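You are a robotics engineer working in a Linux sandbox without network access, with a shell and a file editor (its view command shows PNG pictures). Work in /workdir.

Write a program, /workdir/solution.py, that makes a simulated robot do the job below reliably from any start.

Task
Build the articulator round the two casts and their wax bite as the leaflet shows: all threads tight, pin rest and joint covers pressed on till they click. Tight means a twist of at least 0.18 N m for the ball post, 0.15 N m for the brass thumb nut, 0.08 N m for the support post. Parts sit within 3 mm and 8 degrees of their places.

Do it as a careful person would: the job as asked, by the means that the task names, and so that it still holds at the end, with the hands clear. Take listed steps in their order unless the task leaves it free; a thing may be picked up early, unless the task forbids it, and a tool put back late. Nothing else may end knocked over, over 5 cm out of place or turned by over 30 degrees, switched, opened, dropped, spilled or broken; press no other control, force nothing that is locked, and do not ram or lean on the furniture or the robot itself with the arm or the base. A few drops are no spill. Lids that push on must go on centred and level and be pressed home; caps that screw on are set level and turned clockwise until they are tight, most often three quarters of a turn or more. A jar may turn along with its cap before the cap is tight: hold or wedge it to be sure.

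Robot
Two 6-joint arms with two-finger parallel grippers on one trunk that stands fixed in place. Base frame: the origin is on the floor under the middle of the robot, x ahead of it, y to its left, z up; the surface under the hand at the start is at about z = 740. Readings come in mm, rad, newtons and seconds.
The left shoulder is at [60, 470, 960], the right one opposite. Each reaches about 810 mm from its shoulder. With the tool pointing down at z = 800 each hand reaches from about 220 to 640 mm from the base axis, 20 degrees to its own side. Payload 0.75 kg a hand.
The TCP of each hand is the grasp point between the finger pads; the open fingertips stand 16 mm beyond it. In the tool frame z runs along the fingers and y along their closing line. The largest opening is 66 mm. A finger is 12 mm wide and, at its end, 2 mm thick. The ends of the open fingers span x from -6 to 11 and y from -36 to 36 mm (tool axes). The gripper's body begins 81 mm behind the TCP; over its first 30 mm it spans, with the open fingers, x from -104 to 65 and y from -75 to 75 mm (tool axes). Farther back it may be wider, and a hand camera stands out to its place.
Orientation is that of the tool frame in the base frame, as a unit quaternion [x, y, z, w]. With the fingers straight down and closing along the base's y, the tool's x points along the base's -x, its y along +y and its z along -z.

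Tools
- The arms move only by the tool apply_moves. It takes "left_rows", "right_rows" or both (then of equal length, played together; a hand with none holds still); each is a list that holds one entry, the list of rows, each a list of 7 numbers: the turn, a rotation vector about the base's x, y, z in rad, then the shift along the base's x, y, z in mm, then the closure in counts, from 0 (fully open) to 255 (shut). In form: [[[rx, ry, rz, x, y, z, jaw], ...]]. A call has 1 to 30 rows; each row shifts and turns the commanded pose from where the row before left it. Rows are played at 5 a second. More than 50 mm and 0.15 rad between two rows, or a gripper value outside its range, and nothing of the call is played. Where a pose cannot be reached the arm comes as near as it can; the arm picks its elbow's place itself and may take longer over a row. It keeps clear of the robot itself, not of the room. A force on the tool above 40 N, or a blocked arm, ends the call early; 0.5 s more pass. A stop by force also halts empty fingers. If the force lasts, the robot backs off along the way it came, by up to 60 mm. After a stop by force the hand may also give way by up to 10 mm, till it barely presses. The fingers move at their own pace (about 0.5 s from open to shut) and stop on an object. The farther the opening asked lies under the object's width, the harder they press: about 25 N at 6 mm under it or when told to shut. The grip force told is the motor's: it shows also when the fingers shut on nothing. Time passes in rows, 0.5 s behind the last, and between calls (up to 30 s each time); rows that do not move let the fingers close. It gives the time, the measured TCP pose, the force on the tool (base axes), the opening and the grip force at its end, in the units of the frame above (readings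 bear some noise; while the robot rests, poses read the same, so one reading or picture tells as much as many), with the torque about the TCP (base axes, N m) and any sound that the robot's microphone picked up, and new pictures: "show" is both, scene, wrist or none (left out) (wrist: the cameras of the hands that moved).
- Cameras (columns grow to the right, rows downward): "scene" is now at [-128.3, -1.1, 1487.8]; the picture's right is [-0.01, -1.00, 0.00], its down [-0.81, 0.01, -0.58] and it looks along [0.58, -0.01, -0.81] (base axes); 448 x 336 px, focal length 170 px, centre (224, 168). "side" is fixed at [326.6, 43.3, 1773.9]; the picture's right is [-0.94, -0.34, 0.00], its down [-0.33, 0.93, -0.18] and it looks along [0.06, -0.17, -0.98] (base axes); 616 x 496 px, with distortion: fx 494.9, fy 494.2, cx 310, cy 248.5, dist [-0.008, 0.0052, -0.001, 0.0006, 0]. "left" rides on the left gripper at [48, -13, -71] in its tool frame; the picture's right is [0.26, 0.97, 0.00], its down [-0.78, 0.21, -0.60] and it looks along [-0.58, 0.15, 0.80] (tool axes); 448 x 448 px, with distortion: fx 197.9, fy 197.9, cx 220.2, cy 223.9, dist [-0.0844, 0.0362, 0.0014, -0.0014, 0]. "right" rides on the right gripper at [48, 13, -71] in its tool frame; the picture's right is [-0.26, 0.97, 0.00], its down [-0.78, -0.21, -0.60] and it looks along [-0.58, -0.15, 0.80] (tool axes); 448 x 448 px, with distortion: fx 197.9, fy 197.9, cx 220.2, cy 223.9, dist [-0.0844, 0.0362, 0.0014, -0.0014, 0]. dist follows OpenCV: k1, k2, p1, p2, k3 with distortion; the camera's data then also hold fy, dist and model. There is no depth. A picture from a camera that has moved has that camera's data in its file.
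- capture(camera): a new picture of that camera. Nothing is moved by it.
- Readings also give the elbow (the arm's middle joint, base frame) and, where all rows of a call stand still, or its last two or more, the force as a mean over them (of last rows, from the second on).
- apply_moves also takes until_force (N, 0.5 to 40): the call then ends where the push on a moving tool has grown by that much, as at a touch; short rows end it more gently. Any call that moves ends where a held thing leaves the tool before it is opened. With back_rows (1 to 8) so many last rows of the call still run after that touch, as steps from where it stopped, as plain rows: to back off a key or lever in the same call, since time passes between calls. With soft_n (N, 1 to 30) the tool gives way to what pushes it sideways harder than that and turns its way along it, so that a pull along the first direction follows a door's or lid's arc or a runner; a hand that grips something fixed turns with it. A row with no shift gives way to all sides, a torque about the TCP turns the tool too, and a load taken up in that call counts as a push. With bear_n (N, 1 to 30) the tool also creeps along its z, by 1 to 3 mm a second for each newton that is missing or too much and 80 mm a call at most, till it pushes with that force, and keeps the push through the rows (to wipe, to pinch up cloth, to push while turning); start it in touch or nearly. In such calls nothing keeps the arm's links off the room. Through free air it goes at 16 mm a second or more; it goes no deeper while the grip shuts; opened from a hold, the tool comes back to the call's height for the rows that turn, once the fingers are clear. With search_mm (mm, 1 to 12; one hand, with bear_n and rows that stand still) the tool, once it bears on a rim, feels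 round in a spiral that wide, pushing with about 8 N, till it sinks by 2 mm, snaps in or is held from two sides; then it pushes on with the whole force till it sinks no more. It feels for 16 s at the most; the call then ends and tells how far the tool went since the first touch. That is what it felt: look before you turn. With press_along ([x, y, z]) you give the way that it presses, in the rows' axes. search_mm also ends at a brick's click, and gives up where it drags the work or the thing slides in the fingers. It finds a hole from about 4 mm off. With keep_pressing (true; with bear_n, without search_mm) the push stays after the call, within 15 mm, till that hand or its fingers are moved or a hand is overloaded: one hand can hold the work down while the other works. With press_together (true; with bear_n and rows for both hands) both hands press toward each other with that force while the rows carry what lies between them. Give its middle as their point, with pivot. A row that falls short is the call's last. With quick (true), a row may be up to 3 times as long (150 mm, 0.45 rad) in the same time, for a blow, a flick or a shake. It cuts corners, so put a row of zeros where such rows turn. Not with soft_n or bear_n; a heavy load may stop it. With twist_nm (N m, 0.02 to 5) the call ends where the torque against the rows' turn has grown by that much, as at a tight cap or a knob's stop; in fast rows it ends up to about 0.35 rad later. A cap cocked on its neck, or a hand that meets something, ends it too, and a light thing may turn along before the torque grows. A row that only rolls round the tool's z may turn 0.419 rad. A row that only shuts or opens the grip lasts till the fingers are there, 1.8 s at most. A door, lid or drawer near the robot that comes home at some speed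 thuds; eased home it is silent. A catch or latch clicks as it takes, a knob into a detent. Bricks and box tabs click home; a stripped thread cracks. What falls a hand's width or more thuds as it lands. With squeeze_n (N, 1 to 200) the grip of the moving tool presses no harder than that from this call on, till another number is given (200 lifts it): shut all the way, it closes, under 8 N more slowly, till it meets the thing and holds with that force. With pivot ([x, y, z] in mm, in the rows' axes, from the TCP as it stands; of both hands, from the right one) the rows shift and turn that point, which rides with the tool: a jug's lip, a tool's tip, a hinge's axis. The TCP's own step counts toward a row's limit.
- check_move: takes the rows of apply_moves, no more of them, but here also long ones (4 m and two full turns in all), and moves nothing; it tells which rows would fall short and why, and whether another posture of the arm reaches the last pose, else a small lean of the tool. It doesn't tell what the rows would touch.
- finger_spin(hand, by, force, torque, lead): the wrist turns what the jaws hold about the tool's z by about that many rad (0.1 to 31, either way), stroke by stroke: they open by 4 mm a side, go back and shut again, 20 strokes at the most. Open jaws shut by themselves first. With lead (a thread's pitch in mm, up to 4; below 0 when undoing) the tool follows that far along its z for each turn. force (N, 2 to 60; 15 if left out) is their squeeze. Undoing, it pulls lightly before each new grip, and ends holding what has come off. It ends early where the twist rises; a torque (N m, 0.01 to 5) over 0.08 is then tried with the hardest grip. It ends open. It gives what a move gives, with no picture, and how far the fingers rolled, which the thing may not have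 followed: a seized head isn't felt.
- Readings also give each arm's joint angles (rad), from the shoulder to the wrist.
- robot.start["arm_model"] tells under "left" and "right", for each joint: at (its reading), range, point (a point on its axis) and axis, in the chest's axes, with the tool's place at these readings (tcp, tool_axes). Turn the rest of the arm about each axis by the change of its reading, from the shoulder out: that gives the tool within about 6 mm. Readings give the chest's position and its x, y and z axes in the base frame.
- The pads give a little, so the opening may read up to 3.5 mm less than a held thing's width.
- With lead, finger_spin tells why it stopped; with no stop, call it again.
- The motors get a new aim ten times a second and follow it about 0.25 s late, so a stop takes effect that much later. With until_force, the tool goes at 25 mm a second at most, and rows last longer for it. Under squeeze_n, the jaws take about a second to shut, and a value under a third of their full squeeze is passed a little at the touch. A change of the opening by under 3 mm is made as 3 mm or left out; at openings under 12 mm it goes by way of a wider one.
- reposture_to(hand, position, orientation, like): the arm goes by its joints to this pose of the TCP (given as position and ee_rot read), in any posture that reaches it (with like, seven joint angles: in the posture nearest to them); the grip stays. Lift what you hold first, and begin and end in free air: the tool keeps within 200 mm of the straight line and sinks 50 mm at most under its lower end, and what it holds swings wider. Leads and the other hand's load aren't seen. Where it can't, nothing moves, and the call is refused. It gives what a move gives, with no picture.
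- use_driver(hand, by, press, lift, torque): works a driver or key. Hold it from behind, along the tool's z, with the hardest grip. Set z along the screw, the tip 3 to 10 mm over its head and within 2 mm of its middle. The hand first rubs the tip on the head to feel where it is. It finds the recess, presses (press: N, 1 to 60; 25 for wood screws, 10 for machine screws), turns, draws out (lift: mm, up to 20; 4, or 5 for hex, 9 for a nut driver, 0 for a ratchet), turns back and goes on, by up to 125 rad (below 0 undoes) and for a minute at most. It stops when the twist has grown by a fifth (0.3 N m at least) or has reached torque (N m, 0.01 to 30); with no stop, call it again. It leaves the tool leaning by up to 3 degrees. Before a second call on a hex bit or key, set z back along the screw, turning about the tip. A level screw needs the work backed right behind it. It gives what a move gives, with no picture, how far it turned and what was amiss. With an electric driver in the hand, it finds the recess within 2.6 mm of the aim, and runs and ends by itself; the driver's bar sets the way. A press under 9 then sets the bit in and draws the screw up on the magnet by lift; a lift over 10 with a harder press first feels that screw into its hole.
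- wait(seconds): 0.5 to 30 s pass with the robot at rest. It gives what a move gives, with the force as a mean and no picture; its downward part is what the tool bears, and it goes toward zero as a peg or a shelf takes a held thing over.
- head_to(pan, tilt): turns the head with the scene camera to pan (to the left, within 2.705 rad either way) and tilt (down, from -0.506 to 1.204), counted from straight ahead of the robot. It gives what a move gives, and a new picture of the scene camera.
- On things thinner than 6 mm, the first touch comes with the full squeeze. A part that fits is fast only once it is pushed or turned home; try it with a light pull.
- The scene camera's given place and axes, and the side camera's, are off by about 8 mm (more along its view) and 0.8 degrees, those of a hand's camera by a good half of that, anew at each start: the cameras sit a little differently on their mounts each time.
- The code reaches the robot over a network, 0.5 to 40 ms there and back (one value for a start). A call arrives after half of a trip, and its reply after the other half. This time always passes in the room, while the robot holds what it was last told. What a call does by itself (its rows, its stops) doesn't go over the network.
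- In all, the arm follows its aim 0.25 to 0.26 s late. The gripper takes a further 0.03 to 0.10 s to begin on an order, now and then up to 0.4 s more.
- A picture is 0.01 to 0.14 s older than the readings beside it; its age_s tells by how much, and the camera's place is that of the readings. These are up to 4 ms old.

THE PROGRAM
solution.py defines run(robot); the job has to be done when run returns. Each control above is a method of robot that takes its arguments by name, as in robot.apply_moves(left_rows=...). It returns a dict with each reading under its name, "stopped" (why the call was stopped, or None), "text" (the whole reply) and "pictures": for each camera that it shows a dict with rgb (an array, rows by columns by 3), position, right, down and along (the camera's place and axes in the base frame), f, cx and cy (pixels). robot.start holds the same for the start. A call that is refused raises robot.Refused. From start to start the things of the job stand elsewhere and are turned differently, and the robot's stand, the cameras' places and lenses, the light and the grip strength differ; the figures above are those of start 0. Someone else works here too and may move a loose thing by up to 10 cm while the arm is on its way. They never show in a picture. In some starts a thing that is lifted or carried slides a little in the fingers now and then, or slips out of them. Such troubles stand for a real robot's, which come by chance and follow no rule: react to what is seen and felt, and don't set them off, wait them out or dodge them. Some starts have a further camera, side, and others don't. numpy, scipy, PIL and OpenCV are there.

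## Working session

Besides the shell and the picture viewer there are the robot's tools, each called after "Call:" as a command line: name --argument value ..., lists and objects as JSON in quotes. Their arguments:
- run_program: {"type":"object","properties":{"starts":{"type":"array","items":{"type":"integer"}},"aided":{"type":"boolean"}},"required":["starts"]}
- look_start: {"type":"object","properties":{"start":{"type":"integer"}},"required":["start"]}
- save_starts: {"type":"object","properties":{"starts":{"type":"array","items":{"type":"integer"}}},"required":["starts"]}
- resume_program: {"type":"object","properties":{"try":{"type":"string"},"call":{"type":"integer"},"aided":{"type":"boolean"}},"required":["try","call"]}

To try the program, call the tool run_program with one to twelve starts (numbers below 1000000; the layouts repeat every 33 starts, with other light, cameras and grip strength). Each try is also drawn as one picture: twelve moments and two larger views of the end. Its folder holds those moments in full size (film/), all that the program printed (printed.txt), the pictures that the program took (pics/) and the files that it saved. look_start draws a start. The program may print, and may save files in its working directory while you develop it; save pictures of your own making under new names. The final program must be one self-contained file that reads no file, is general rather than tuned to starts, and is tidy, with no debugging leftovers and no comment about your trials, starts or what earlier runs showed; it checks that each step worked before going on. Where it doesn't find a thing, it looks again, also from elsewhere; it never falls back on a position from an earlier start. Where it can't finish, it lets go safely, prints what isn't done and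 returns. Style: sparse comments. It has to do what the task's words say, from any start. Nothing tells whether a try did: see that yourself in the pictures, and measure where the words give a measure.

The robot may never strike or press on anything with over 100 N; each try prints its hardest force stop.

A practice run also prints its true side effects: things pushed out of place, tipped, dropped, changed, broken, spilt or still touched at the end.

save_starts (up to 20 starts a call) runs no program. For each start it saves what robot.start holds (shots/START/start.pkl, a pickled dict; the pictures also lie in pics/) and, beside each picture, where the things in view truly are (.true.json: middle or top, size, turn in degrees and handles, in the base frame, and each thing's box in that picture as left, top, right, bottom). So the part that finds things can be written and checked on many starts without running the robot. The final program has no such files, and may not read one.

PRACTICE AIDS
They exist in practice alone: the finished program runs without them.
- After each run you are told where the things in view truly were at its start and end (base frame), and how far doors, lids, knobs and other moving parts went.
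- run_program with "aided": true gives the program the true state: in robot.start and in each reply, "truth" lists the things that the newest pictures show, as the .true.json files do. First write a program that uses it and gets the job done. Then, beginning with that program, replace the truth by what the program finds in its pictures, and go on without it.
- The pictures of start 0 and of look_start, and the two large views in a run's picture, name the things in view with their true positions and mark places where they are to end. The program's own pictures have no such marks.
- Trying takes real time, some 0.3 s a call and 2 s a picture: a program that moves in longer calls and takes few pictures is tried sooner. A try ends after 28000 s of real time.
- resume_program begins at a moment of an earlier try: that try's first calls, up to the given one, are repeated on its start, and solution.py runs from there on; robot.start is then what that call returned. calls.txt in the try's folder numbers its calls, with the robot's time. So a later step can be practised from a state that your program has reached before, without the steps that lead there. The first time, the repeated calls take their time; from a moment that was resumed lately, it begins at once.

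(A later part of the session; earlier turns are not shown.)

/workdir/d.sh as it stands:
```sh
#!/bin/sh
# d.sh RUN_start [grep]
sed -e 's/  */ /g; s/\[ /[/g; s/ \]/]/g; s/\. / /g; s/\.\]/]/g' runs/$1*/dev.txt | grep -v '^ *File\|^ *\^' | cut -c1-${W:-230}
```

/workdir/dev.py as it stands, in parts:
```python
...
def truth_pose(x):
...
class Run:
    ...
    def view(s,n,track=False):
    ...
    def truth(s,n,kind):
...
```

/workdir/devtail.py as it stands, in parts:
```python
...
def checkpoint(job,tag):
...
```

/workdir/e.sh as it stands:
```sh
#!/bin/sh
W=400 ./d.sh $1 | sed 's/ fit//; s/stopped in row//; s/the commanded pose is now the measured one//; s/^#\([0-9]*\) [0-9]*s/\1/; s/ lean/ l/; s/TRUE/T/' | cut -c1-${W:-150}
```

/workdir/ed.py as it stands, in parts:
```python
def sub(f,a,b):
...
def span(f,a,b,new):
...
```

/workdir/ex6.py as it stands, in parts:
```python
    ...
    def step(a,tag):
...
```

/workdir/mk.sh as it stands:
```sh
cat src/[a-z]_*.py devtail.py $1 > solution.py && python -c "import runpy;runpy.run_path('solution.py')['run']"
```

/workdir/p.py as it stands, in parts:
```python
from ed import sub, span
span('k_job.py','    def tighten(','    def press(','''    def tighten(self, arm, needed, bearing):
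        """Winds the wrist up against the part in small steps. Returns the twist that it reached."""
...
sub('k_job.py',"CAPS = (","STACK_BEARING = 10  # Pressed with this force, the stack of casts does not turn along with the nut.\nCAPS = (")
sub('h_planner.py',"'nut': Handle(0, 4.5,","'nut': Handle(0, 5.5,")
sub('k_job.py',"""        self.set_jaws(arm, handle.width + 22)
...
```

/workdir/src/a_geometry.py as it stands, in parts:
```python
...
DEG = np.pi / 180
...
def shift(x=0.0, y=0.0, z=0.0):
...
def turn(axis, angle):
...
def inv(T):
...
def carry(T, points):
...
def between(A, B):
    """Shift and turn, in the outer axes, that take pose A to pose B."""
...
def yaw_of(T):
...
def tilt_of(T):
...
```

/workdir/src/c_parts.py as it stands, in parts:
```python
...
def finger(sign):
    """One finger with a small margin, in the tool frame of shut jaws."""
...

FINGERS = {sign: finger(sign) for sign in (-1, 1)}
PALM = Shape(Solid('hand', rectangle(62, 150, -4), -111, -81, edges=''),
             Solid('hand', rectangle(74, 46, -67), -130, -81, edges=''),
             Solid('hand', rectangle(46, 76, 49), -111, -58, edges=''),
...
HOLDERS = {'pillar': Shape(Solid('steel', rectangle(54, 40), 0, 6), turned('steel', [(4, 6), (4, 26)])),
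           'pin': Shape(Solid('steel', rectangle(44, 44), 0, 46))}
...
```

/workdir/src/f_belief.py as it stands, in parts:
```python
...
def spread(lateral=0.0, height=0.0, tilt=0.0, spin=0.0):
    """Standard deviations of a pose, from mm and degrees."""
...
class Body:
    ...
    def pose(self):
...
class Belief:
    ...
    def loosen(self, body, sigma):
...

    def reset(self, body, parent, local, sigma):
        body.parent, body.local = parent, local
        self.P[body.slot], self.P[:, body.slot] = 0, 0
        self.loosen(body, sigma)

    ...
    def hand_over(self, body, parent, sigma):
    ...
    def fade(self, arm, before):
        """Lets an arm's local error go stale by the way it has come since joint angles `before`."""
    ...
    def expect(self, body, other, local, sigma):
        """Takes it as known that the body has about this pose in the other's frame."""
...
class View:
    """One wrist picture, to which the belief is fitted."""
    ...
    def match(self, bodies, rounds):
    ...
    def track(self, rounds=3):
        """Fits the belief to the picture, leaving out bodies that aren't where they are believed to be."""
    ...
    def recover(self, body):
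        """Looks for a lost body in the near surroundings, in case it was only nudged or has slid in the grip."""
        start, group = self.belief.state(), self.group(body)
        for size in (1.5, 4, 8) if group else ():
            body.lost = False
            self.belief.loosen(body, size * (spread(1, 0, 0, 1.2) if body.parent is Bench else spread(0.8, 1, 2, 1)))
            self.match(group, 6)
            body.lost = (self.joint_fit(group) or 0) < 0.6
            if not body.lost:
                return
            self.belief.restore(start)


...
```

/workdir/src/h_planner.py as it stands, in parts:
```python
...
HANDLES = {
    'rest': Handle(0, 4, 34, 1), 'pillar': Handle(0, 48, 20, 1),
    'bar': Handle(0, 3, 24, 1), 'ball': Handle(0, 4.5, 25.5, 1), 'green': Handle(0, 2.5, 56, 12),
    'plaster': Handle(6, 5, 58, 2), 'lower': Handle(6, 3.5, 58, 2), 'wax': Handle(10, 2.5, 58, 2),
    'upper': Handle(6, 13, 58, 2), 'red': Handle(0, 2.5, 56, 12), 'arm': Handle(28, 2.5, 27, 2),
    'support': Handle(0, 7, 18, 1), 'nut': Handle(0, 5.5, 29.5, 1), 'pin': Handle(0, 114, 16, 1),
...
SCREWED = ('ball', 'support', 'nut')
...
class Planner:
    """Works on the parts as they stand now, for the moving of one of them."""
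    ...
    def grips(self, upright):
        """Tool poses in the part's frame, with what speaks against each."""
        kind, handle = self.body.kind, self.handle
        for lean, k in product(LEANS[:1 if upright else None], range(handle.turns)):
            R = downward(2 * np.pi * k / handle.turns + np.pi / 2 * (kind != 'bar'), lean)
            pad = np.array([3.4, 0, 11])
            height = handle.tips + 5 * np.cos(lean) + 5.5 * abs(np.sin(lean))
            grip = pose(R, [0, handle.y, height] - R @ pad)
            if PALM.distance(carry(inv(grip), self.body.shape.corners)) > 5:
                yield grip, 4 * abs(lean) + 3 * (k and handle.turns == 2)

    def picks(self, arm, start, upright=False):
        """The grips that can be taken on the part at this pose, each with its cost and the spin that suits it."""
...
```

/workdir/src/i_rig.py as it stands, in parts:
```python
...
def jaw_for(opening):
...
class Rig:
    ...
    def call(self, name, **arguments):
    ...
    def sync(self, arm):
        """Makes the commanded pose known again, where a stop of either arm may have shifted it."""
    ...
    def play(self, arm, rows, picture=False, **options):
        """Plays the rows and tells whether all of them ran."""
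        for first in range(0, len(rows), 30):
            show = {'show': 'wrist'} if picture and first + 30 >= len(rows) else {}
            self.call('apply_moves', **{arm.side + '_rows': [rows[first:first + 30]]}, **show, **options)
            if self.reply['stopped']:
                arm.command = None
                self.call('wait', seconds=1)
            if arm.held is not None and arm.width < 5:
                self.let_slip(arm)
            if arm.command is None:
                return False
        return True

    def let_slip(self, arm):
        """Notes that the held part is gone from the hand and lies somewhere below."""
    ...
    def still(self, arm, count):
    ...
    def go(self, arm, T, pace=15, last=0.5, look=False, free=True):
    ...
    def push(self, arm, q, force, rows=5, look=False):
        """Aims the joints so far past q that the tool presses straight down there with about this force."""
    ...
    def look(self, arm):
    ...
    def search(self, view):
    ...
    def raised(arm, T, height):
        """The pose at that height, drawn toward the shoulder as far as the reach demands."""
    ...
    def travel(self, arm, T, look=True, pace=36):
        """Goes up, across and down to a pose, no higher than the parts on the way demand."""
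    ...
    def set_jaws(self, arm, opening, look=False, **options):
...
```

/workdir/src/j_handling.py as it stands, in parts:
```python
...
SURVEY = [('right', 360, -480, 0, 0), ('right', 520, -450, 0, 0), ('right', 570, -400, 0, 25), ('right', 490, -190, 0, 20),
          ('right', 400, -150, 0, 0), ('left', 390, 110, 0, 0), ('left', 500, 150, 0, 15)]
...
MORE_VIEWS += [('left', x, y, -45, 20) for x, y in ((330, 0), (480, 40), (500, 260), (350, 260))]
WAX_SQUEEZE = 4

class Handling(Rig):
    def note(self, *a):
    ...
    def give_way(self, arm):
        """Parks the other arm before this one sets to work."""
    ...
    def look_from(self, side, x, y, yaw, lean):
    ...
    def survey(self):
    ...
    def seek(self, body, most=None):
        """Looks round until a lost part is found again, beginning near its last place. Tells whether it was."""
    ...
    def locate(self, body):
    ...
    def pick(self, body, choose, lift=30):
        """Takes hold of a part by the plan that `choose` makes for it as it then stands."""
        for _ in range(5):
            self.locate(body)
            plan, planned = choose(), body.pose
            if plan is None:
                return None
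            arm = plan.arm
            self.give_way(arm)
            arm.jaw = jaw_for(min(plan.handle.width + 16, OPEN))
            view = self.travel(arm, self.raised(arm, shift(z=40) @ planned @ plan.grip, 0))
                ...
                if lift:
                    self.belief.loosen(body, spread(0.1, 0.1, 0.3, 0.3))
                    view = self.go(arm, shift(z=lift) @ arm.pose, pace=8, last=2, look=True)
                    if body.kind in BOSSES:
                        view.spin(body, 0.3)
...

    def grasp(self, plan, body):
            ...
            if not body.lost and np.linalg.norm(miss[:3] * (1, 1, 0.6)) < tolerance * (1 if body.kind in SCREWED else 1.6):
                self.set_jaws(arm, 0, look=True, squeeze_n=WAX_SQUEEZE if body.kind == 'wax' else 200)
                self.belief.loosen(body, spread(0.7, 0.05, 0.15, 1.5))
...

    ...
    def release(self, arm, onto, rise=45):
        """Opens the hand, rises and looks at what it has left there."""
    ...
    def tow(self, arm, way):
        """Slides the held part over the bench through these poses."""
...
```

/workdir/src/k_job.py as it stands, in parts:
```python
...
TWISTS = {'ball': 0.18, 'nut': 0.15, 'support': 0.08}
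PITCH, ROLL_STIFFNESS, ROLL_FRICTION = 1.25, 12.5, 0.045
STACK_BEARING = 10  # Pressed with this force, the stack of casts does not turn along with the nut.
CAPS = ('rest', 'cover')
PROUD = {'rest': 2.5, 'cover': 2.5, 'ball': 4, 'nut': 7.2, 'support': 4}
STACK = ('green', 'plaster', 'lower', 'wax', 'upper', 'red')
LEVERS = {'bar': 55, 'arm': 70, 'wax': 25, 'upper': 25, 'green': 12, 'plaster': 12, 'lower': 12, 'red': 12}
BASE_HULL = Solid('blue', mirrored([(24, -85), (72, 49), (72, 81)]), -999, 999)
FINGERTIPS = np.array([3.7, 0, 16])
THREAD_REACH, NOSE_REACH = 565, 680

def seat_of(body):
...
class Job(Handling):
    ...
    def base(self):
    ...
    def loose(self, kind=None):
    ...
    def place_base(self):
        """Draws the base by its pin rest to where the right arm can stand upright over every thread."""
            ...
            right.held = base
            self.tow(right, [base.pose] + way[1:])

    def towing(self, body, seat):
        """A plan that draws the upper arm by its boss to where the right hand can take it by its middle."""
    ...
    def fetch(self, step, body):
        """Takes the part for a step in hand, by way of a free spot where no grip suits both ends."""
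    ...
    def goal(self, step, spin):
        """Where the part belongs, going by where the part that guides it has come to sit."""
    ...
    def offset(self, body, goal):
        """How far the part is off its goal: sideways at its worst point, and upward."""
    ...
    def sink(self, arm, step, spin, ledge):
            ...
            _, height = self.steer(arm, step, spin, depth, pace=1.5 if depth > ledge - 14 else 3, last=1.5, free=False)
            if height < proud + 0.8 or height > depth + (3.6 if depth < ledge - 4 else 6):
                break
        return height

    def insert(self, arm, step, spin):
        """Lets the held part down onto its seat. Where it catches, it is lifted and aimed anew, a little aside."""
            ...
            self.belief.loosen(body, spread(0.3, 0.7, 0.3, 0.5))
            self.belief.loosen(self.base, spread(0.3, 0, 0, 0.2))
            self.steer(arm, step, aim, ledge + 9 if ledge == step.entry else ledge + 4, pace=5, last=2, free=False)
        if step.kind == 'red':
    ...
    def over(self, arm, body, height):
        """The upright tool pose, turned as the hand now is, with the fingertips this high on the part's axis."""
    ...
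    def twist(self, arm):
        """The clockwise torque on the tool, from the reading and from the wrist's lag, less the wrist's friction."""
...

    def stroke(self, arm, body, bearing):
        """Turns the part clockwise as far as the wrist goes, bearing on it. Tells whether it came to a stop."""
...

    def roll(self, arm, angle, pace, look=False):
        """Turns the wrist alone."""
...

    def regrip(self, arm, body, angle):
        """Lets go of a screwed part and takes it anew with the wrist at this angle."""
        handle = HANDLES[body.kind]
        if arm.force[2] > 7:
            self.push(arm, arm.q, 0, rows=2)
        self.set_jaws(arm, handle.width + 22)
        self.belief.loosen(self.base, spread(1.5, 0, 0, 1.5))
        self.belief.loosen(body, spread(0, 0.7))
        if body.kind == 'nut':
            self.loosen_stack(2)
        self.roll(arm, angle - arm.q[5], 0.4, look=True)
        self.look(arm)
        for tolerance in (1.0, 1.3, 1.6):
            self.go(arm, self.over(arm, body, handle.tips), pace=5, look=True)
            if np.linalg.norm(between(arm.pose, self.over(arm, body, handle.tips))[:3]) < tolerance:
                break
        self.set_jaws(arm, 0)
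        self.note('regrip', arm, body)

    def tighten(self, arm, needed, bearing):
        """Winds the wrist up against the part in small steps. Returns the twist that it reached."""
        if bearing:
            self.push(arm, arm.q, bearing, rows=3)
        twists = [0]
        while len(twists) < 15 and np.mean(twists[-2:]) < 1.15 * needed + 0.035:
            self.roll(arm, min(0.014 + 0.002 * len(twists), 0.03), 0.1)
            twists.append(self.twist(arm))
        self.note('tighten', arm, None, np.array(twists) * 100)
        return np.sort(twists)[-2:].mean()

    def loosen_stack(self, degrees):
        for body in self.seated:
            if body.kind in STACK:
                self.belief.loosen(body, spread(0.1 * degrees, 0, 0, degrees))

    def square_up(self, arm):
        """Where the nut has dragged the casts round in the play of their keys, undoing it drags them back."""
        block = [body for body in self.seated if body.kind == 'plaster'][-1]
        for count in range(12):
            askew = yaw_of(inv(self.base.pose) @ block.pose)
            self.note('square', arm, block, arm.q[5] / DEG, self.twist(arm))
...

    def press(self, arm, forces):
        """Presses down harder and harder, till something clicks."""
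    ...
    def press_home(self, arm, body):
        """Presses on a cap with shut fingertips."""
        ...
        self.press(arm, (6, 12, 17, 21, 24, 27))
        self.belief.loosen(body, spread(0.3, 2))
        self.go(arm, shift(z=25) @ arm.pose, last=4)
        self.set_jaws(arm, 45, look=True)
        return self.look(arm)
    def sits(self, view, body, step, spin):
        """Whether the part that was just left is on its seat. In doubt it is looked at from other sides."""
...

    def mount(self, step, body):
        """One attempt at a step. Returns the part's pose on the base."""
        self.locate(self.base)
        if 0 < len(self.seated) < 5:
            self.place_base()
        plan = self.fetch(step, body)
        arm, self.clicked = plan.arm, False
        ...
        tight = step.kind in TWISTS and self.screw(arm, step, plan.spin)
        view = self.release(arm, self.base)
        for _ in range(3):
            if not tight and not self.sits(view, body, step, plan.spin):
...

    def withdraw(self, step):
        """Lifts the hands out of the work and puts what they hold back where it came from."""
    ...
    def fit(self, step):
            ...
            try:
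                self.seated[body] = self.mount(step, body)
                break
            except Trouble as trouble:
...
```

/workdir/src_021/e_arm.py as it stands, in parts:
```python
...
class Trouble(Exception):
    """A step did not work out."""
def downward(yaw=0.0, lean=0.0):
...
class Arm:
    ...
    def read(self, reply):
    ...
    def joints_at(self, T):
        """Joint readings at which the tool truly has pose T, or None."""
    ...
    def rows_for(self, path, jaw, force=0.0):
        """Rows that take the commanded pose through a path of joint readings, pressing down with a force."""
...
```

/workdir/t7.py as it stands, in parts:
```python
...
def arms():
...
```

```bash
cd /workdir; cp -r src src_024; cat ed.py; cat > t22.py <<'E'
from dev import *
import re
def shake(job,sigma,own):
    B=job.belief;common=np.zeros((len(B.P),6))
    for body in B.bodies:
        if body.parent is job.base and body.kind not in ('rest','pillar','bar','ball'):
            common[body.slot]=np.diag(sigma*min(body.local[2,3]/110,1)*[1,1,1,1,1,body.kind in STACK]);B.loosen(body,own*sigma)
    B.P+=common@common.T
for name in sys.argv[2:]:
    r=Run(name);txt=open(r.d+'/dev.txt').read();a=int(re.search(r'#(\d+) \d+s stroke nut',txt)[1]);b=int(re.search(r'#(\d+) \d+s square',txt)[1])
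    ns=[l[0] for l in r.L if a<l[0]<=b];job=None;s=name;prev=a
    for i,n in enumerate(ns):
        v=r.view(n)
        if job is None: job=v.job
        else:
            arm=job.arms['right'];q=arm.q;arm.read(r.log[n-r.off][2] if 'time' in r.log[n-r.off][2] else r.log[n-r.off-1][2]);job.belief.fade(arm,q)
        nut=[x for x in job.belief.bodies if x.kind=='nut'][0]
        if n-prev>1:
            shake(job,spread(1,.2,.2,2.5),float(sys.argv[1]));job.belief.loosen(job.base,spread(1.5,0,0,1.5));job.belief.loosen(nut,spread(0,.7))
        prev=n;w=View(job.belief,job.arms['right'],v.picture);w.track()
        if i+1==len(ns) or ns[i+1]-n>1:
            tb=truth_pose(r.truth(n,'base')[0])[1];T=lambda k:inv(tb)@truth_pose(max(r.truth(n,k),key=lambda x:x['centre'][2]))[1]
            G=lambda k:max([x for x in job.belief.bodies if x.kind==k],key=lambda x:x.local[2,3])
            s+=f"\n {n} arm {G('arm').local[:3,3].round(1)} T{T('arm')[:2,3].round(1)} fit {G('arm').fit:.2f} nut z{nut.local[2,3]:.1f} {nut.fit:.2f} yaw "+' '.join(f"{k} {yaw_of(G(k).local)/DEG:.1f}/{yaw_of(T(k))/DEG:.0f}" for k in('upper','plaster'))
    print(s)
E
python t22.py 0.35 024_start{4,5,9}
```

```text
def sub(f,a,b):
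    f='/workdir/src/'+f if '/' not in f and f[1]=='_' else f
    s=open(f).read();assert a in s,(f,a[:60]);open(f,'w').write(s.replace(a,b))
def span(f,a,b,new):
    f='/workdir/src/'+f if '/' not in f and f[1]=='_' else f
    s=open(f).read();i=s.index(a);j=len(s) if b is None else s.index(b,i);open(f,'w').write(s[:i]+new+s[j:])
024_start4
 525 arm [ -1.1   1.4 121.1] T[-0.7  1.2] fit 0.65 nut z138.1 0.63 yaw upper 2.2/-2 plaster -1.3/-2
 533 arm [  0.2   1.4 121.4] T[0.7 0.9] fit 0.63 nut z138.0 0.55 yaw upper 1.1/-4 plaster -3.1/-5
 541 arm [  0.9   0.7 121.7] T[1.3 0.1] fit 0.69 nut z137.5 0.49 yaw upper -1.9/-5 plaster -8.7/-6
 550 arm [  0.7   0.6 122. ] T[1.3 0.1] fit 0.73 nut z136.8 0.50 yaw upper -1.1/-6 plaster -9.4/-7
 560 arm [  1.    0.5 121.9] T[1.3 0.1] fit 0.77 nut z136.1 0.51 yaw upper -0.1/-6 plaster -9.0/-7
 568 arm [  0.6   0.5 122. ] T[2.1 0.7] fit 0.69 nut z134.8 0.52 yaw upper -2.5/-7 plaster -9.9/-8
 577 arm [  0.9   0.5 122.1] T[2.1 0.7] fit 0.74 nut z133.8 0.45 yaw upper -3.4/-7 plaster -10.6/-8
 588 arm [  0.4   0.1 121.3] T[0.7 0.9] fit 0.48 nut z131.3 0.59 yaw upper -2.9/-7 plaster -10.2/-7
024_start5
 495 arm [ -1.3   0.5 120.8] T[-1.4 -0.6] fit 0.79 nut z137.4 0.65 yaw upper 0.3/0 plaster -0.8/0
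 504 arm [  0.1  -0.7 121.2] T[-0.1 -1. ] fit 0.88 nut z137.0 0.62 yaw upper -1.8/-4 plaster -3.9/-4
 512 arm [  0.5  -0.6 121.4] T[ 0.8 -0.5] fit 0.86 nut z136.0 0.65 yaw upper -1.9/-5 plaster -5.3/-5
 520 arm [  0.7  -0.5 121.5] T[ 0.8 -0.5] fit 0.86 nut z135.1 0.63 yaw upper -1.7/-5 plaster -5.8/-5
 529 arm [  1.    0.1 121.6] T[ 1.7 -0.1] fit 0.86 nut z134.1 0.61 yaw upper -2.4/-6 plaster -6.0/-6
 537 arm [  0.9   0.1 121.6] T[ 1.7 -0.1] fit 0.82 nut z133.2 0.59 yaw upper -2.9/-5 plaster -5.9/-5
 546 arm [  0.8   0.2 121.8] T[ 1.7 -0.1] fit 0.83 nut z132.1 0.54 yaw upper -4.9/-6 plaster -7.3/-6
 557 arm [  1.   -0.6 121.8] T[ 0.8 -0.5] fit 0.42 nut z131.2 0.48 yaw upper -3.7/-5 plaster -4.3/-5
024_start9
 645 arm [ -0.3   0.6 120.5] T[0.7 1.2] fit 0.02 nut z137.5 0.00 yaw upper 0.5/0 plaster -6.5/-2
 653 arm [ -0.9   0.9 120.5] T[2.  0.5] fit 0.00 nut z137.5 0.02 yaw upper -1.3/-1 plaster -9.4/-2
 662 arm [  1.3   1.3 120.9] T[2.  0.5] fit 0.00 nut z137.9 0.09 yaw upper -0.8/-1 plaster -8.7/-2
 670 arm [  0.5   2.2 120.9] T[1.1 0.2] fit 0.01 nut z137.9 0.02 yaw upper 6.3/-1 plaster -9.8/-2
 679 arm [  1.4   0.7 120.9] T[1.1 0.2] fit 0.00 nut z137.9 0.06 yaw upper 7.7/-1 plaster -7.8/-2
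 687 arm [  1.4   0.7 120.9] T[1.1 0.2] fit 0.00 nut z137.9 0.08 yaw upper 7.7/-2 plaster -7.8/-1
 696 arm [  1.2   0.2 120.9] T[-0.2  0.9] fit 0.01 nut z137.9 0.02 yaw upper 8.9/-3 plaster -6.3/-3
 707 arm [  2.5   0.9 120.9] T[-0.9 -0.4] fit 0.01 nut z137.9 0.02 yaw upper 5.4/-4 plaster -10.2/-4
```

```bash
cd /workdir; for s in 0 4 5 9 10 11 12; do echo -n "$s: "; grep -o 'CHECKPOINT step [0-9]* call [0-9]*' runs/024_start$s/dev.txt | awk '{printf "%s:%d ",$3-1,$5-p;p=$5}'; echo; done; W=135 ./e.sh 024_start12 | awk '$1>=392 && $1<=420 || /TROUBLE/'
```

```text
0: 0:30 1:72 2:37 3:29 4:80 5:71 6:15 7:15 8:16 9:15 10:12 11:16 12:18 13:38 14:95 15:58 16:27 17:17 18:20 
4: 0:31 1:100 2:40 3:48 4:87 5:60 6:14 7:25 8:14 9:17 10:13 11:12 12:14 13:30 14:91 15:74 16:31 17:21 18:19 
5: 0:33 1:97 2:41 3:22 4:68 5:58 6:16 7:21 8:16 9:17 10:17 11:18 12:20 13:31 14:90 
9: 0:32 1:242 2:26 3:37 4:51 5:80 6:17 7:16 8:15 9:12 10:16 11:31 12:13 13:38 14:235 
10: 0:42 1:55 2:36 3:38 4:64 5:62 6:17 7:21 8:13 9:16 10:13 11:14 12:17 13:33 14:95 15:67 16:31 17:19 18:18 
11: 0:43 1:89 2:37 3:15 4:69 5:65 6:12 7:17 8:16 9:14 10:10 11:11 12:17 13:33 14:102 15:83 16:34 17:26 18:21 
12: 0:30 1:151 2:49 3:17 4:77 5:62 6:79 7:19 8:15 9:17 10:13 11:19 12:15 13:37 14:124 15:68 16:28 17:26 18:26 
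136 TROUBLE pillar 0.86 B[-54.6 66.7 69.2] y-60.8 t0.8 T[-54.4 63.2 70] y-74 t2 the pillar would not go on
392 lifted green 1.0 W[385.8 -438.7 784.8] y-95.6 t0.3 T[383 -433 784.5] y-95 t0 r w54.7 l20 F[-0 -1 -6]
395 over green 1.0 B[-0.4 -0.2 25.1] y-0.1 t0.2 T[0.6 -0.8 25.5] y0 t1 r w54.7 l21 F[1 2 3] 0.42 10.08 10.0
396 in green 1.0 B[-1.5 -1.2 18.7] y0.4 t0.5 T[-1.3 -1.5 18.5] y0 t1 r w54.7 l20 F[0 2 4] 1.99 3.71 1.5
397 in green 1.0 B[-1.4 -0.8 18.6] y0.1 t0.4 T[-0.4 -1.2 18.5] y0 t1 r w54.7 l20 F[-10 -14 12] 1.59 3.6 -2.0
398 in green 1.0 B[-1.3 -0.9 29] y0.2 t0.3 T[-1.3 -1.5 29.5] y0 t0 r w54.7 l20 F[-1 0 -5] 1.58 14.04 14.0
399 over green 1.0 B[-1.8 0 26.9] y0.1 t0.4 T[-1.7 -0.6 26.5] y0 t1 r w54.7 l20 F[-5 -7 2] 1.86 11.91 10.0
400 over green 1.0 B[-1.6 0.1 26] y0.2 t0.3 T[-1.7 -0.6 25.5] y0 t1 r w54.7 l20 F[-4 -5 1] 1.61 10.96 10.0
401 over green 1.0 B[-0.3 -0.2 24.6] y-0.1 t0.2 T[-0.4 -1.2 24.5] y0 t1 r w54.7 l20 F[-3 -3 2] 0.39 9.64 10.0
402 in green 1.0 B[-2 -0 19.6] y-0.2 t0.5 T[-1.7 -0.6 19.5] y0 t1 r w54.7 l20 F[-5 -6 6] 2.0 4.56 1.5
403 in green 1.0 B[-1.2 0.9 18.5] y-0.2 t0.5 T[-0.7 -0.3 18.5] y0 t0 r w54.7 l20 F[-8 -12 12] 1.5 3.5 -2.0
404 in green 1.0 B[-0.3 -0.6 28.4] y-0.2 t0.4 T[-0.4 -1.2 28.5] y0 t0 r w54.7 l20 F[1 -0 -5] 0.74 13.37 14.0
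405 over green 1.0 B[-0.2 -0.7 24.7] y2.5 t0.1 T[-0.4 -1.2 24.5] y2 t0 r w54.7 l20 F[6 10 -4] 0.33 9.71 10.0
406 in green 1.0 B[0.8 -0.9 18.6] y2.8 t0.1 T[0.6 -0.8 18.5] y3 t0 r w54.7 l20 F[-1 -2 6] 0.89 3.56 1.5
407 in green 1.0 B[-0.5 -0.3 17.8] y2.5 t0.4 T[0.6 -0.8 18.5] y2 t1 r w54.7 l20 F[-11 -15 11] 0.61 2.84 -2.0
408 in green 1.0 B[0.6 -1.4 28.7] y2.4 t0.2 T[0.9 -1.8 28.5] y2 t0 r w54.7 l20 F[-0 -0 -5] 1.03 13.69 14.0
409 over green 1.0 B[1.5 0.1 24.8] y-3.2 t0.3 T[1.5 -0.5 24.5] y-4 t1 r w54.7 l20 F[-6 -8 1] 1.24 9.8 10.0
410 over green 1.0 B[0.6 0.6 24.3] y-3.2 t0.2 T[1.2 0.5 24.5] y-4 t1 r w54.7 l20 F[-6 -10 1] 0.23 9.35 10.0
411 in green 1.0 B[-1.1 0.7 19.4] y-3.6 t0.3 T[-1.1 0.7 19.5] y-4 t1 r w54.7 l20 F[-6 -8 7] 1.6 4.36 1.5
412 in green 1.0 B[-1 0.8 19] y-3.2 t0.5 T[-0.7 -0.3 19.5] y-4 t1 r w54.7 l20 F[-0 5 17] 1.53 4.04 -2.0
413 in green 1.0 B[0.5 1.1 29.4] y-3.5 t0.1 T[0.2 0.1 29.5] y-4 t0 r w54.7 l20 F[0 -0 -5] 0.52 14.42 14.0
414 over green 1.0 B[-0.6 -0.8 24.5] y4.5 t0.2 T[-0.4 -1.2 24.5] y4 t0 r w54.7 l20 F[7 9 -4] 0.69 9.52 10.0
415 over green 1.0 B[-0.2 -0.1 25.8] y4.4 t0.2 T[0.6 -0.8 25.5] y4 t0 r w54.7 l20 F[-3 -7 1] 0.78 10.76 10.0
416 over green 1.0 B[-2.3 0.3 25.8] y4.5 t0.2 T[-2 0.3 25.5] y4 t0 r w54.7 l20 F[-4 -7 2] 1.46 10.8 10.0
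417 over green 1.0 B[-1.2 -1.2 23.6] y4.1 t0.1 T[-1.3 -1.5 23.5] y4 t0 r w54.7 l20 F[-2 -3 2] 1.07 8.58 10.0
418 over green 1.0 B[-1.1 -0.4 24.5] y4.5 t0.1 T[-0.7 -0.3 24.5] y4 t0 r w54.7 l20 F[4 6 -5] 0.25 9.49 10.0
419 in green 1.0 B[-0.8 0.2 18.8] y4.3 t0.4 T[0.2 0.1 18.5] y4 t1 r w54.7 l20 F[-3 -2 6] 0.37 3.82 1.5
420 in green 1.0 B[-1.4 0.2 18.5] y3.9 t0.2 T[-0.7 -0.3 18.5] y3 t0 r w54.7 l20 F[-12 -15 12] 0.71 3.55 -2.0
438 TROUBLE green 1.0 B[-0.4 -0.8 28.7] y-6.0 t0.1 T[-0.4 -1.2 28.5] y-7 t0 the green would not go on
```

```bash
cd /workdir; cat > p1.py <<'E'
from ed import sub, span
sub('f_belief.py','''    def reset(self, body, parent, local, sigma):''','''    def loosen_together(self, shares):
        """Allows for motions that several bodies make as one: for each body, a column for each motion."""
        G = np.zeros((len(self.P), 6))
        for body, share in shares.items():
            G[body.slot, :share.shape[1]] = share
        self.P += G @ G.T

    def swing(self, body, degrees):
        """Allows for a held part's swinging about the line between the finger pads."""
        self.loosen_together({body: np.r_[np.cross(Y, body.local[:3, 3] - PAD), Y][:, None] * degrees * DEG})

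    def reset(self, body, parent, local, sigma):''')
sub('f_belief.py','''            self.match(group, 6)
''','''            self.belief.swing(body, 2 * size * isinstance(body.parent, Arm))
            self.match(group, 6)
''')
sub('c_parts.py','''FINGERS = {sign: finger(sign) for sign in (-1, 1)}
''','''FINGERS = {sign: finger(sign) for sign in (-1, 1)}
PAD, FINGERTIPS = np.array([3.4, 0, 11]), np.array([3.7, 0, 16])
''')
sub('k_job.py','''FINGERTIPS = np.array([3.7, 0, 16])
''','')
sub('h_planner.py','''            pad = np.array([3.4, 0, 11])
''','')
sub('h_planner.py','R @ pad)','R @ PAD)')
sub('i_rig.py','''            if self.reply['stopped']:
                arm.command = None
                self.call('wait', seconds=1)
            if arm.held is not None and arm.width < 5:
                self.let_slip(arm)
''','''            stopped = self.reply['stopped']
            if stopped:
                arm.command = None
                self.call('wait', seconds=1)
            if arm.held is not None and (arm.width < 5 or 'left the tool' in str(stopped)):
                self.let_slip(arm)
''')
sub('j_handling.py','''                    self.belief.loosen(body, spread(0.1, 0.1, 0.3, 0.3))
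''','''                    self.belief.loosen(body, spread(0.1, 0.1, 0.3, 0.3))
                    self.belief.swing(body, 2 * (body.kind in HOLDERS))
''')
sub('j_handling.py','WAX_SQUEEZE = 4','LIGHT_GRIP, FULL_GRIP = 4, 200')
sub('j_handling.py',"WAX_SQUEEZE if body.kind == 'wax' else 200","LIGHT_GRIP if body.kind == 'wax' else FULL_GRIP")
sub('k_job.py','''            self.tow(right, [base.pose] + way[1:])
''','''            self.tow(right, [base.pose] + way[1:])
            self.locate(base)
''')
sub('k_job.py','STACK_BEARING = 10  # Pressed with this force, the stack of casts does not turn along with the nut.','STACK_BEARING = 15  # Pressed with this force, the stack of casts does not turn along with the nut.')
sub('k_job.py','''            if height < proud + 0.8 or height > depth + (3.6 if depth < ledge - 4 else 6):
                break
        return height
''','''            if step.kind == 'pillar' and step.entry - 18 < height < step.entry - 8:
                self.set_jaws(arm, 0, squeeze_n=LIGHT_GRIP)  # Held lightly, it lines itself up with its rod.
            sliding = step.kind == 'pillar' and height < step.entry - 8
            if height < proud + 0.8 or height > depth + (12 if sliding else 3.6 if depth < ledge - 4 else 6):
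                break
        return height
''')
sub('k_job.py','''            self.belief.loosen(self.base, spread(0.3, 0, 0, 0.2))
''','''            self.belief.swing(body, 1 * (step.kind in HOLDERS))
            self.shake(0.25)
''')
span('k_job.py','    def stroke(self','    def roll(self','''    def orbit(self, arm, body, angles):
        """Joint readings that turn a gripped part clockwise by these angles, down its thread."""
        centre = body.pose[:3, 3]
        start = shift(*-centre) @ arm.pose
        path = [arm.joints_at(shift(*centre - Z * PITCH * a / (2 * np.pi)) @ turn(Z, -a) @ start) for a in angles]
        if any(q is None for q in path):
            raise Trouble(f'the {body.kind} is out of reach')
        return path

    def stroke(self, arm, body, bearing):
        """Turns the part as far as the wrist goes, bearing on it. Tells whether it came to a stop."""
        path = self.orbit(arm, body, np.arange(0.13, 2.7 - arm.q[5], 0.13))
        if bearing > 5:
            self.push(arm, arm.q, bearing, rows=3)
        for some in np.array_split(path, len(path) // 22 + 1):
            self.sync(arm)
            ended = self.play(arm, arm.rows_for(some, arm.jaw, bearing) + self.still(arm, 2), twist_nm=0.06 + 0.004 * bearing)
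            self.note('stroke', arm, body, arm.q[5], self.twist(arm))
            if not ended or self.twist(arm) > 0.08 + 0.004 * bearing:
                return True
        return False

''')
span('k_job.py','    def regrip(self','    def press(self','''    def regrip(self, arm, body, angle):
        """Lets go of a screwed part and takes it anew with the wrist at this angle."""
        handle = HANDLES[body.kind]
        for _ in range(3):
            self.push(arm, arm.q, 0, rows=2)
            self.set_jaws(arm, handle.width + 22)
            self.go(arm, self.over(arm, body, handle.tips + 11), pace=6, last=3)
            self.shake(1)
            self.belief.loosen(body, spread(0, 0.7))
            self.roll(arm, angle - arm.q[5], 0.4, look=True)
            self.look(arm)
            for tolerance in (1.0, 1.3, 1.6):
                if self.base.lost:
                    raise Trouble(f'lost sight of the base under the {body.kind}')
                self.go(arm, self.over(arm, body, handle.tips), pace=5, look=True)
                if np.linalg.norm(between(arm.pose, self.over(arm, body, handle.tips))[:3]) < tolerance:
                    break
            self.set_jaws(arm, 0)
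            self.note('regrip', arm, body)
            if abs(arm.width + 1 - handle.width) < 2:
                return
        raise Trouble(f'the {body.kind} could not be gripped')

    def tighten(self, arm, needed, bearing):
        """Winds the wrist up against the part in small steps. Returns the twist that it reached."""
        if bearing:
            self.push(arm, arm.q, bearing, rows=3)
        twists = [0]
        while len(twists) < 15 and np.mean(twists[-2:]) < 1.15 * needed + 0.035:
            self.roll(arm, min(0.014 + 0.002 * len(twists), 0.03), 0.1)
            twists.append(self.twist(arm))
        self.note('tighten', arm, None, np.array(twists) * 100)
        return np.sort(twists)[-2:].mean()

    def shake(self, size):
        """Allows for the base's sliding and for the play of the keys, which adds up toward the top of the stack."""
        play, shares = size * spread(1, 0, 0, 2.5), {}
        for body in self.belief.bodies:
            if body.parent is self.base and body.kind not in FRAME:
                shares[body] = np.diag(play * min(body.local[2, 3] / 110, 1) * (1, 1, 0, 0, 0, body.kind in STACK))
                self.belief.loosen(body, 0.35 * play)
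        self.belief.loosen_together(shares)
        self.belief.loosen(self.base, size * spread(1.5, 0, 0, 1.5))

    def screw(self, arm, step, spin):
        """Turns the part in until it stops, and then tight. Tells whether the twist was felt."""
        body, arm.held = arm.held, None
        self.belief.hand_over(body, self.base, spread(0.3, 1, 0.5, 0))
        start = inv(self.base.pose) @ shift(z=PROUD[step.kind]) @ self.goal(step, spin)
        self.belief.expect(body, self.base, start, spread(0.3, 1, 0.3, 90))
        return self.drive(arm, body)

    def drive(self, arm, body):
        needed, bearing, twists = TWISTS[body.kind], STACK_BEARING * (body.kind == 'nut'), [0]
        for _ in range(14):
            stopped = self.stroke(arm, body, max(bearing, 4))
            if not stopped and body.local[2, 3] > seat_of(body)[2, 3] + 0.8:
                body.local = shift(z=-0.7) @ body.local
            self.regrip(arm, body, 0 if stopped else -2.7)
            if stopped:
                if body.kind == 'nut': self.note('square', arm, [b for b in self.seated if b.kind == 'plaster'][-1])
                twists.append(self.tighten(arm, needed, bearing))
            if twists[-1] > needed + 0.025 or np.sum(np.array(twists) > 0.7 * needed) > 2:
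                break
        self.push(arm, arm.q, 0, rows=2)
        arm.held = body
        return twists[-1] > needed

''')
sub('k_job.py',"LEVERS = {","FRAME = ('rest', 'pillar', 'bar', 'ball')\nLEVERS = {")
sub('k_job.py','''        view = self.release(arm, self.base)
        for _ in range(3):''','''        self.shake(0.4)
        view = self.release(arm, self.base)
        for _ in range(3):''')
sub('k_job.py','''        self.belief.loosen(body, spread(0.3, 2))
''','''        self.belief.loosen(body, spread(0.3, 2))
        self.shake(0.4)
''')
E
python p1.py; cat src/b_solids.py | sed -n 1,95p; sed -n 200,263p src/d_picture.py
```

```text
# ---------------------------------------------------------------- part models

class Solid:
    """Convex solid between two level outlines with matching, counter-clockwise corners."""

    def __init__(self, colour, low, z0, z1, high=None, edges='tsb'):
        low = np.asarray(low, float)
        high = low if high is None else np.asarray(high, float)
        n = len(low)
        a, b = np.c_[low, np.full(n, z0)], np.c_[high, np.full(n, z1)]
        a2, b2 = np.roll(a, -1, 0), np.roll(b, -1, 0)
        side = unit(np.cross(a2 - a + b2 - b, b - a + b2 - a2))
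        before, up = np.roll(side, 1, 0), np.tile(Z, (n, 1))
        self.colour = colour
        self.corners = np.vstack([a, b])
        self.normals = np.vstack([side, Z, -Z])
        self.offsets = (self.corners @ self.normals.T).max(0)
        self.centre = (self.corners.min(0) + self.corners.max(0)) / 2
        self.radius = np.linalg.norm(self.corners - self.centre, axis=1).max()
        groups = {'t': (b, b2, side, up), 's': (a, b, side, before), 'b': (a, a2, side, -up)}
        self.edges = np.concatenate([np.zeros((0, 4, 3))] + [np.stack(groups[k], 1) for k in edges])


class Shape:
    def __init__(self, *pieces, fillet=0.0):
        self.fillet = fillet
        self.solids = [s for piece in pieces for s in (piece if isinstance(piece, list) else [piece])]
        self.edges = np.concatenate([s.edges for s in self.solids])
        self.corners = np.vstack([s.corners for s in self.solids])
        self.low, self.high = self.corners.min(0), self.corners.max(0)
        self.height = self.high[2]

    def distance(self, points):
        """Roughly the least distance of any of the points from the shape."""
        return min((points @ s.normals.T - s.offsets).max(1).min(initial=np.inf) for s in self.solids)

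    @cached_property
    def cloud(self):
        """Points all over the sides and tops."""
        points = []
        for solid in self.solids:
            low, high = np.split(solid.corners, 2)
            rings = [low + (high - low) * t for t in np.linspace(0, 1, int((high - low)[0, 2] / 6) + 2)]
            rings += [high + (high.mean(0) - high) * t for t in (0.25, 0.5, 0.75)]
            for ring in rings:
                for a, b in zip(ring, np.roll(ring, -1, 0)):
                    points.append(np.linspace(a, b, int(np.linalg.norm(b - a) / 4) + 1, endpoint=False))
        points = np.vstack(points)
        return points[np.unique(np.rint(points / 3.5), axis=0, return_index=True)[1]]


def circle(r, x=0.0, y=0.0, n=None):
    n = n or (20 if r < 7 else 32 if r < 18 else 48)
    a = np.arange(n) * 2 * np.pi / n
    return np.c_[np.cos(a), np.sin(a)] * r * (1 + 3.3 / n ** 2) + (x, y)


def rectangle(w, d, x=0.0, y=0.0):
    return np.array([(1, -1), (1, 1), (-1, 1), (-1, -1)]) * (w / 2, d / 2) + (x, y)


def mirrored(half):
    half = np.asarray(half, float)
    return np.vstack([half, (half * (-1, 1))[half[:, 0] > 1e-6][::-1]])


def turned(colour, profile, x=0.0, y=0.0, edges='tsb'):
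    """Solids of revolution for a profile of (radius, z) points."""
    n = len(circle(max(r for r, _ in profile)))
    return [Solid(colour, circle(r0, x, y, n), z0, z1, circle(r1, x, y, n), edges)
            for (r0, z0), (r1, z1) in zip(profile, profile[1:]) if z1 > z0]


def hole(r, z, x=0.0, y=0.0, colour='hole'):
    return Solid(colour, circle(r, x, y), z - 0.1, z + 0.05, edges='t')


def key(colour, z, edges=''):
    return [Solid(colour, rectangle(24.2, 10.4), z, z + 3, edges=edges),
            Solid(colour, rectangle(24.2, 10.4), z + 3, z + 5, rectangle(21, 7), edges)]


def arch(colour, inner, outer, z0, z1, back=20.5, edges='tsb', a=22.9, b=38.6, end=1.56):
    """A band along the dental arch, between two offsets from its middle line."""
    t = np.linspace(-end, end, 19)
    middle = np.c_[a * np.sin(t), back + b * np.cos(end) - b * np.cos(t)]
    out = unit(np.c_[b * np.sin(t), -a * np.cos(t)])
    near, far = middle + inner * out, middle + outer * out
    return [Solid(colour, [near[i], far[i], far[i + 1], near[i + 1]], z0, z1, edges=edges) for i in range(18)]

def refine_steps(profile, steps, index, by_hue):
    """Sub-pixel place of a colour step, blind to shading on either side where the hues differ."""
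    rows = np.arange(len(profile))
    inner, outer = profile[rows, index - 4], profile[rows, index + 4]
    shading = 0.15 * by_hue[:, None, None]
    spread = 9 * np.eye(3) + shading ** 2 * (inner[:, :, None] * inner[:, None] + outer[:, :, None] * outer[:, None])
    weights = np.linalg.solve(spread, (outer - inner)[:, :, None])
    rise = np.maximum(np.diff((profile @ weights)[..., 0], axis=1), 0)
    middles, place = (steps[1:] + steps[:-1]) / 2, steps[index]
    for _ in range(4):
        w = rise * np.exp(-0.5 * ((middles - place[:, None]) / 1.3) ** 2) + 1e-12
        place = (w * middles).sum(1) / w.sum(1)
    return np.clip(place, steps[index] - 1.5, steps[index] + 1.5)


def finger_outline(width):
    """Points on the fingers' outlines as the wrist camera sees them, their tangents and outward ways."""
    lines = [((5.8, 0, 16), (0.1, 0, 16), (0, 1, 3), Z),
             ((-0.99, -0.06, 16), (-24.87, 6.54, -50), (0.04, 0.95, 24), -X),
             ((8.56, 2.4, 16), (18.97, 24.05, -35), (0.04, 0.75, 20), X + Z),
             ((24.1, 20, -41.83), (24.1, 30, -41.83), (0, 1, 6), X + Z)]
    found = []
    for mirror in np.array([[1, 1, 1], [1, -1, 1]]):
        for a, b, span, outward in lines:
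            along = np.subtract(b, a)
            found += [np.array([a + along * t + Y * width / 2, unit(along), outward]) * mirror
                      for t in np.linspace(*span)]
    return np.array(found).transpose(1, 0, 2)


def fit_mount(nominal, views):
    """The camera's place on the hand, from the fingers' outlines in (picture, opening) pairs."""
    def projected(step, picture, width):
        T = inv(nominal @ pose(rot(step[3:]), step[:3]))
        points, tangents, outward = finger_outline(width)
        pixel, ahead, out = (picture.project(carry(T, points + 0.01 * v)) for v in (0, tangents, outward))
        normal = unit(ahead - pixel)[:, ::-1] * (1, -1)
        return pixel, normal * np.sign((normal * (out - pixel)).sum(1))[:, None]

    greys = [picture.rgb.mean(2) / np.percentile(picture.rgb.mean(2), 65) for picture, _ in views]
    grid = np.mgrid[-9:9.1:1.5, -9:9.1:1.5, -18:18.1:2].reshape(3, -1).T
    scores = 0
    for (picture, width), grey in zip(views, greys):
        blurred, normal = cv2.GaussianBlur(np.minimum(grey, 0.6), (0, 0), 2), projected(np.zeros(6), picture, width)[1]
        pixel = picture.project(carry(inv(nominal), finger_outline(width)[0]) - grid[:, None])
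        rise = picture.sample(pixel + 3 * normal, blurred) - picture.sample(pixel - 3 * normal, blurred)
        scores = scores + (rise * picture.inside(pixel, 0)).sum(1)
    step, prior = np.r_[grid[scores.argmax()], 0, 0, 0], np.diag(np.repeat([4, 0.006], 3) ** -2.0)
    for reach in (5, 4, 3, 2, 2, 2):
        A, b = prior.copy(), -prior @ step
        for (picture, width), grey in zip(views, greys):
            pixel, normal = projected(step, picture, width)
            steps = np.arange(-reach - 3, reach + 3.01, 0.5)
            profile = picture.profiles(pixel, normal, steps)
            shade = profile.mean(2) * grey.mean() / picture.rgb.mean()
            rise = (shade[:, 8:-4] - shade[:, 4:-8]) * (shade[:, 4:-8] < 0.55)
            offset = refine_steps(profile, steps, rise.argmax(1) + 6, np.zeros(len(pixel)))
            J = np.array([((projected(step + e, picture, width)[0] - pixel) * normal).sum(1)
                          for e in np.eye(6) * 1e-4]).T / 1e-4
            weight = (rise.max(1) > 0.12) * picture.inside(pixel) / (0.06 + (offset / reach) ** 2)
            A, b = A + J.T @ (J * weight[:, None]), b + J.T @ (weight * offset)
        step = step + np.linalg.solve(A, b)
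    return nominal @ pose(rot(step[3:]), step[:3])
```

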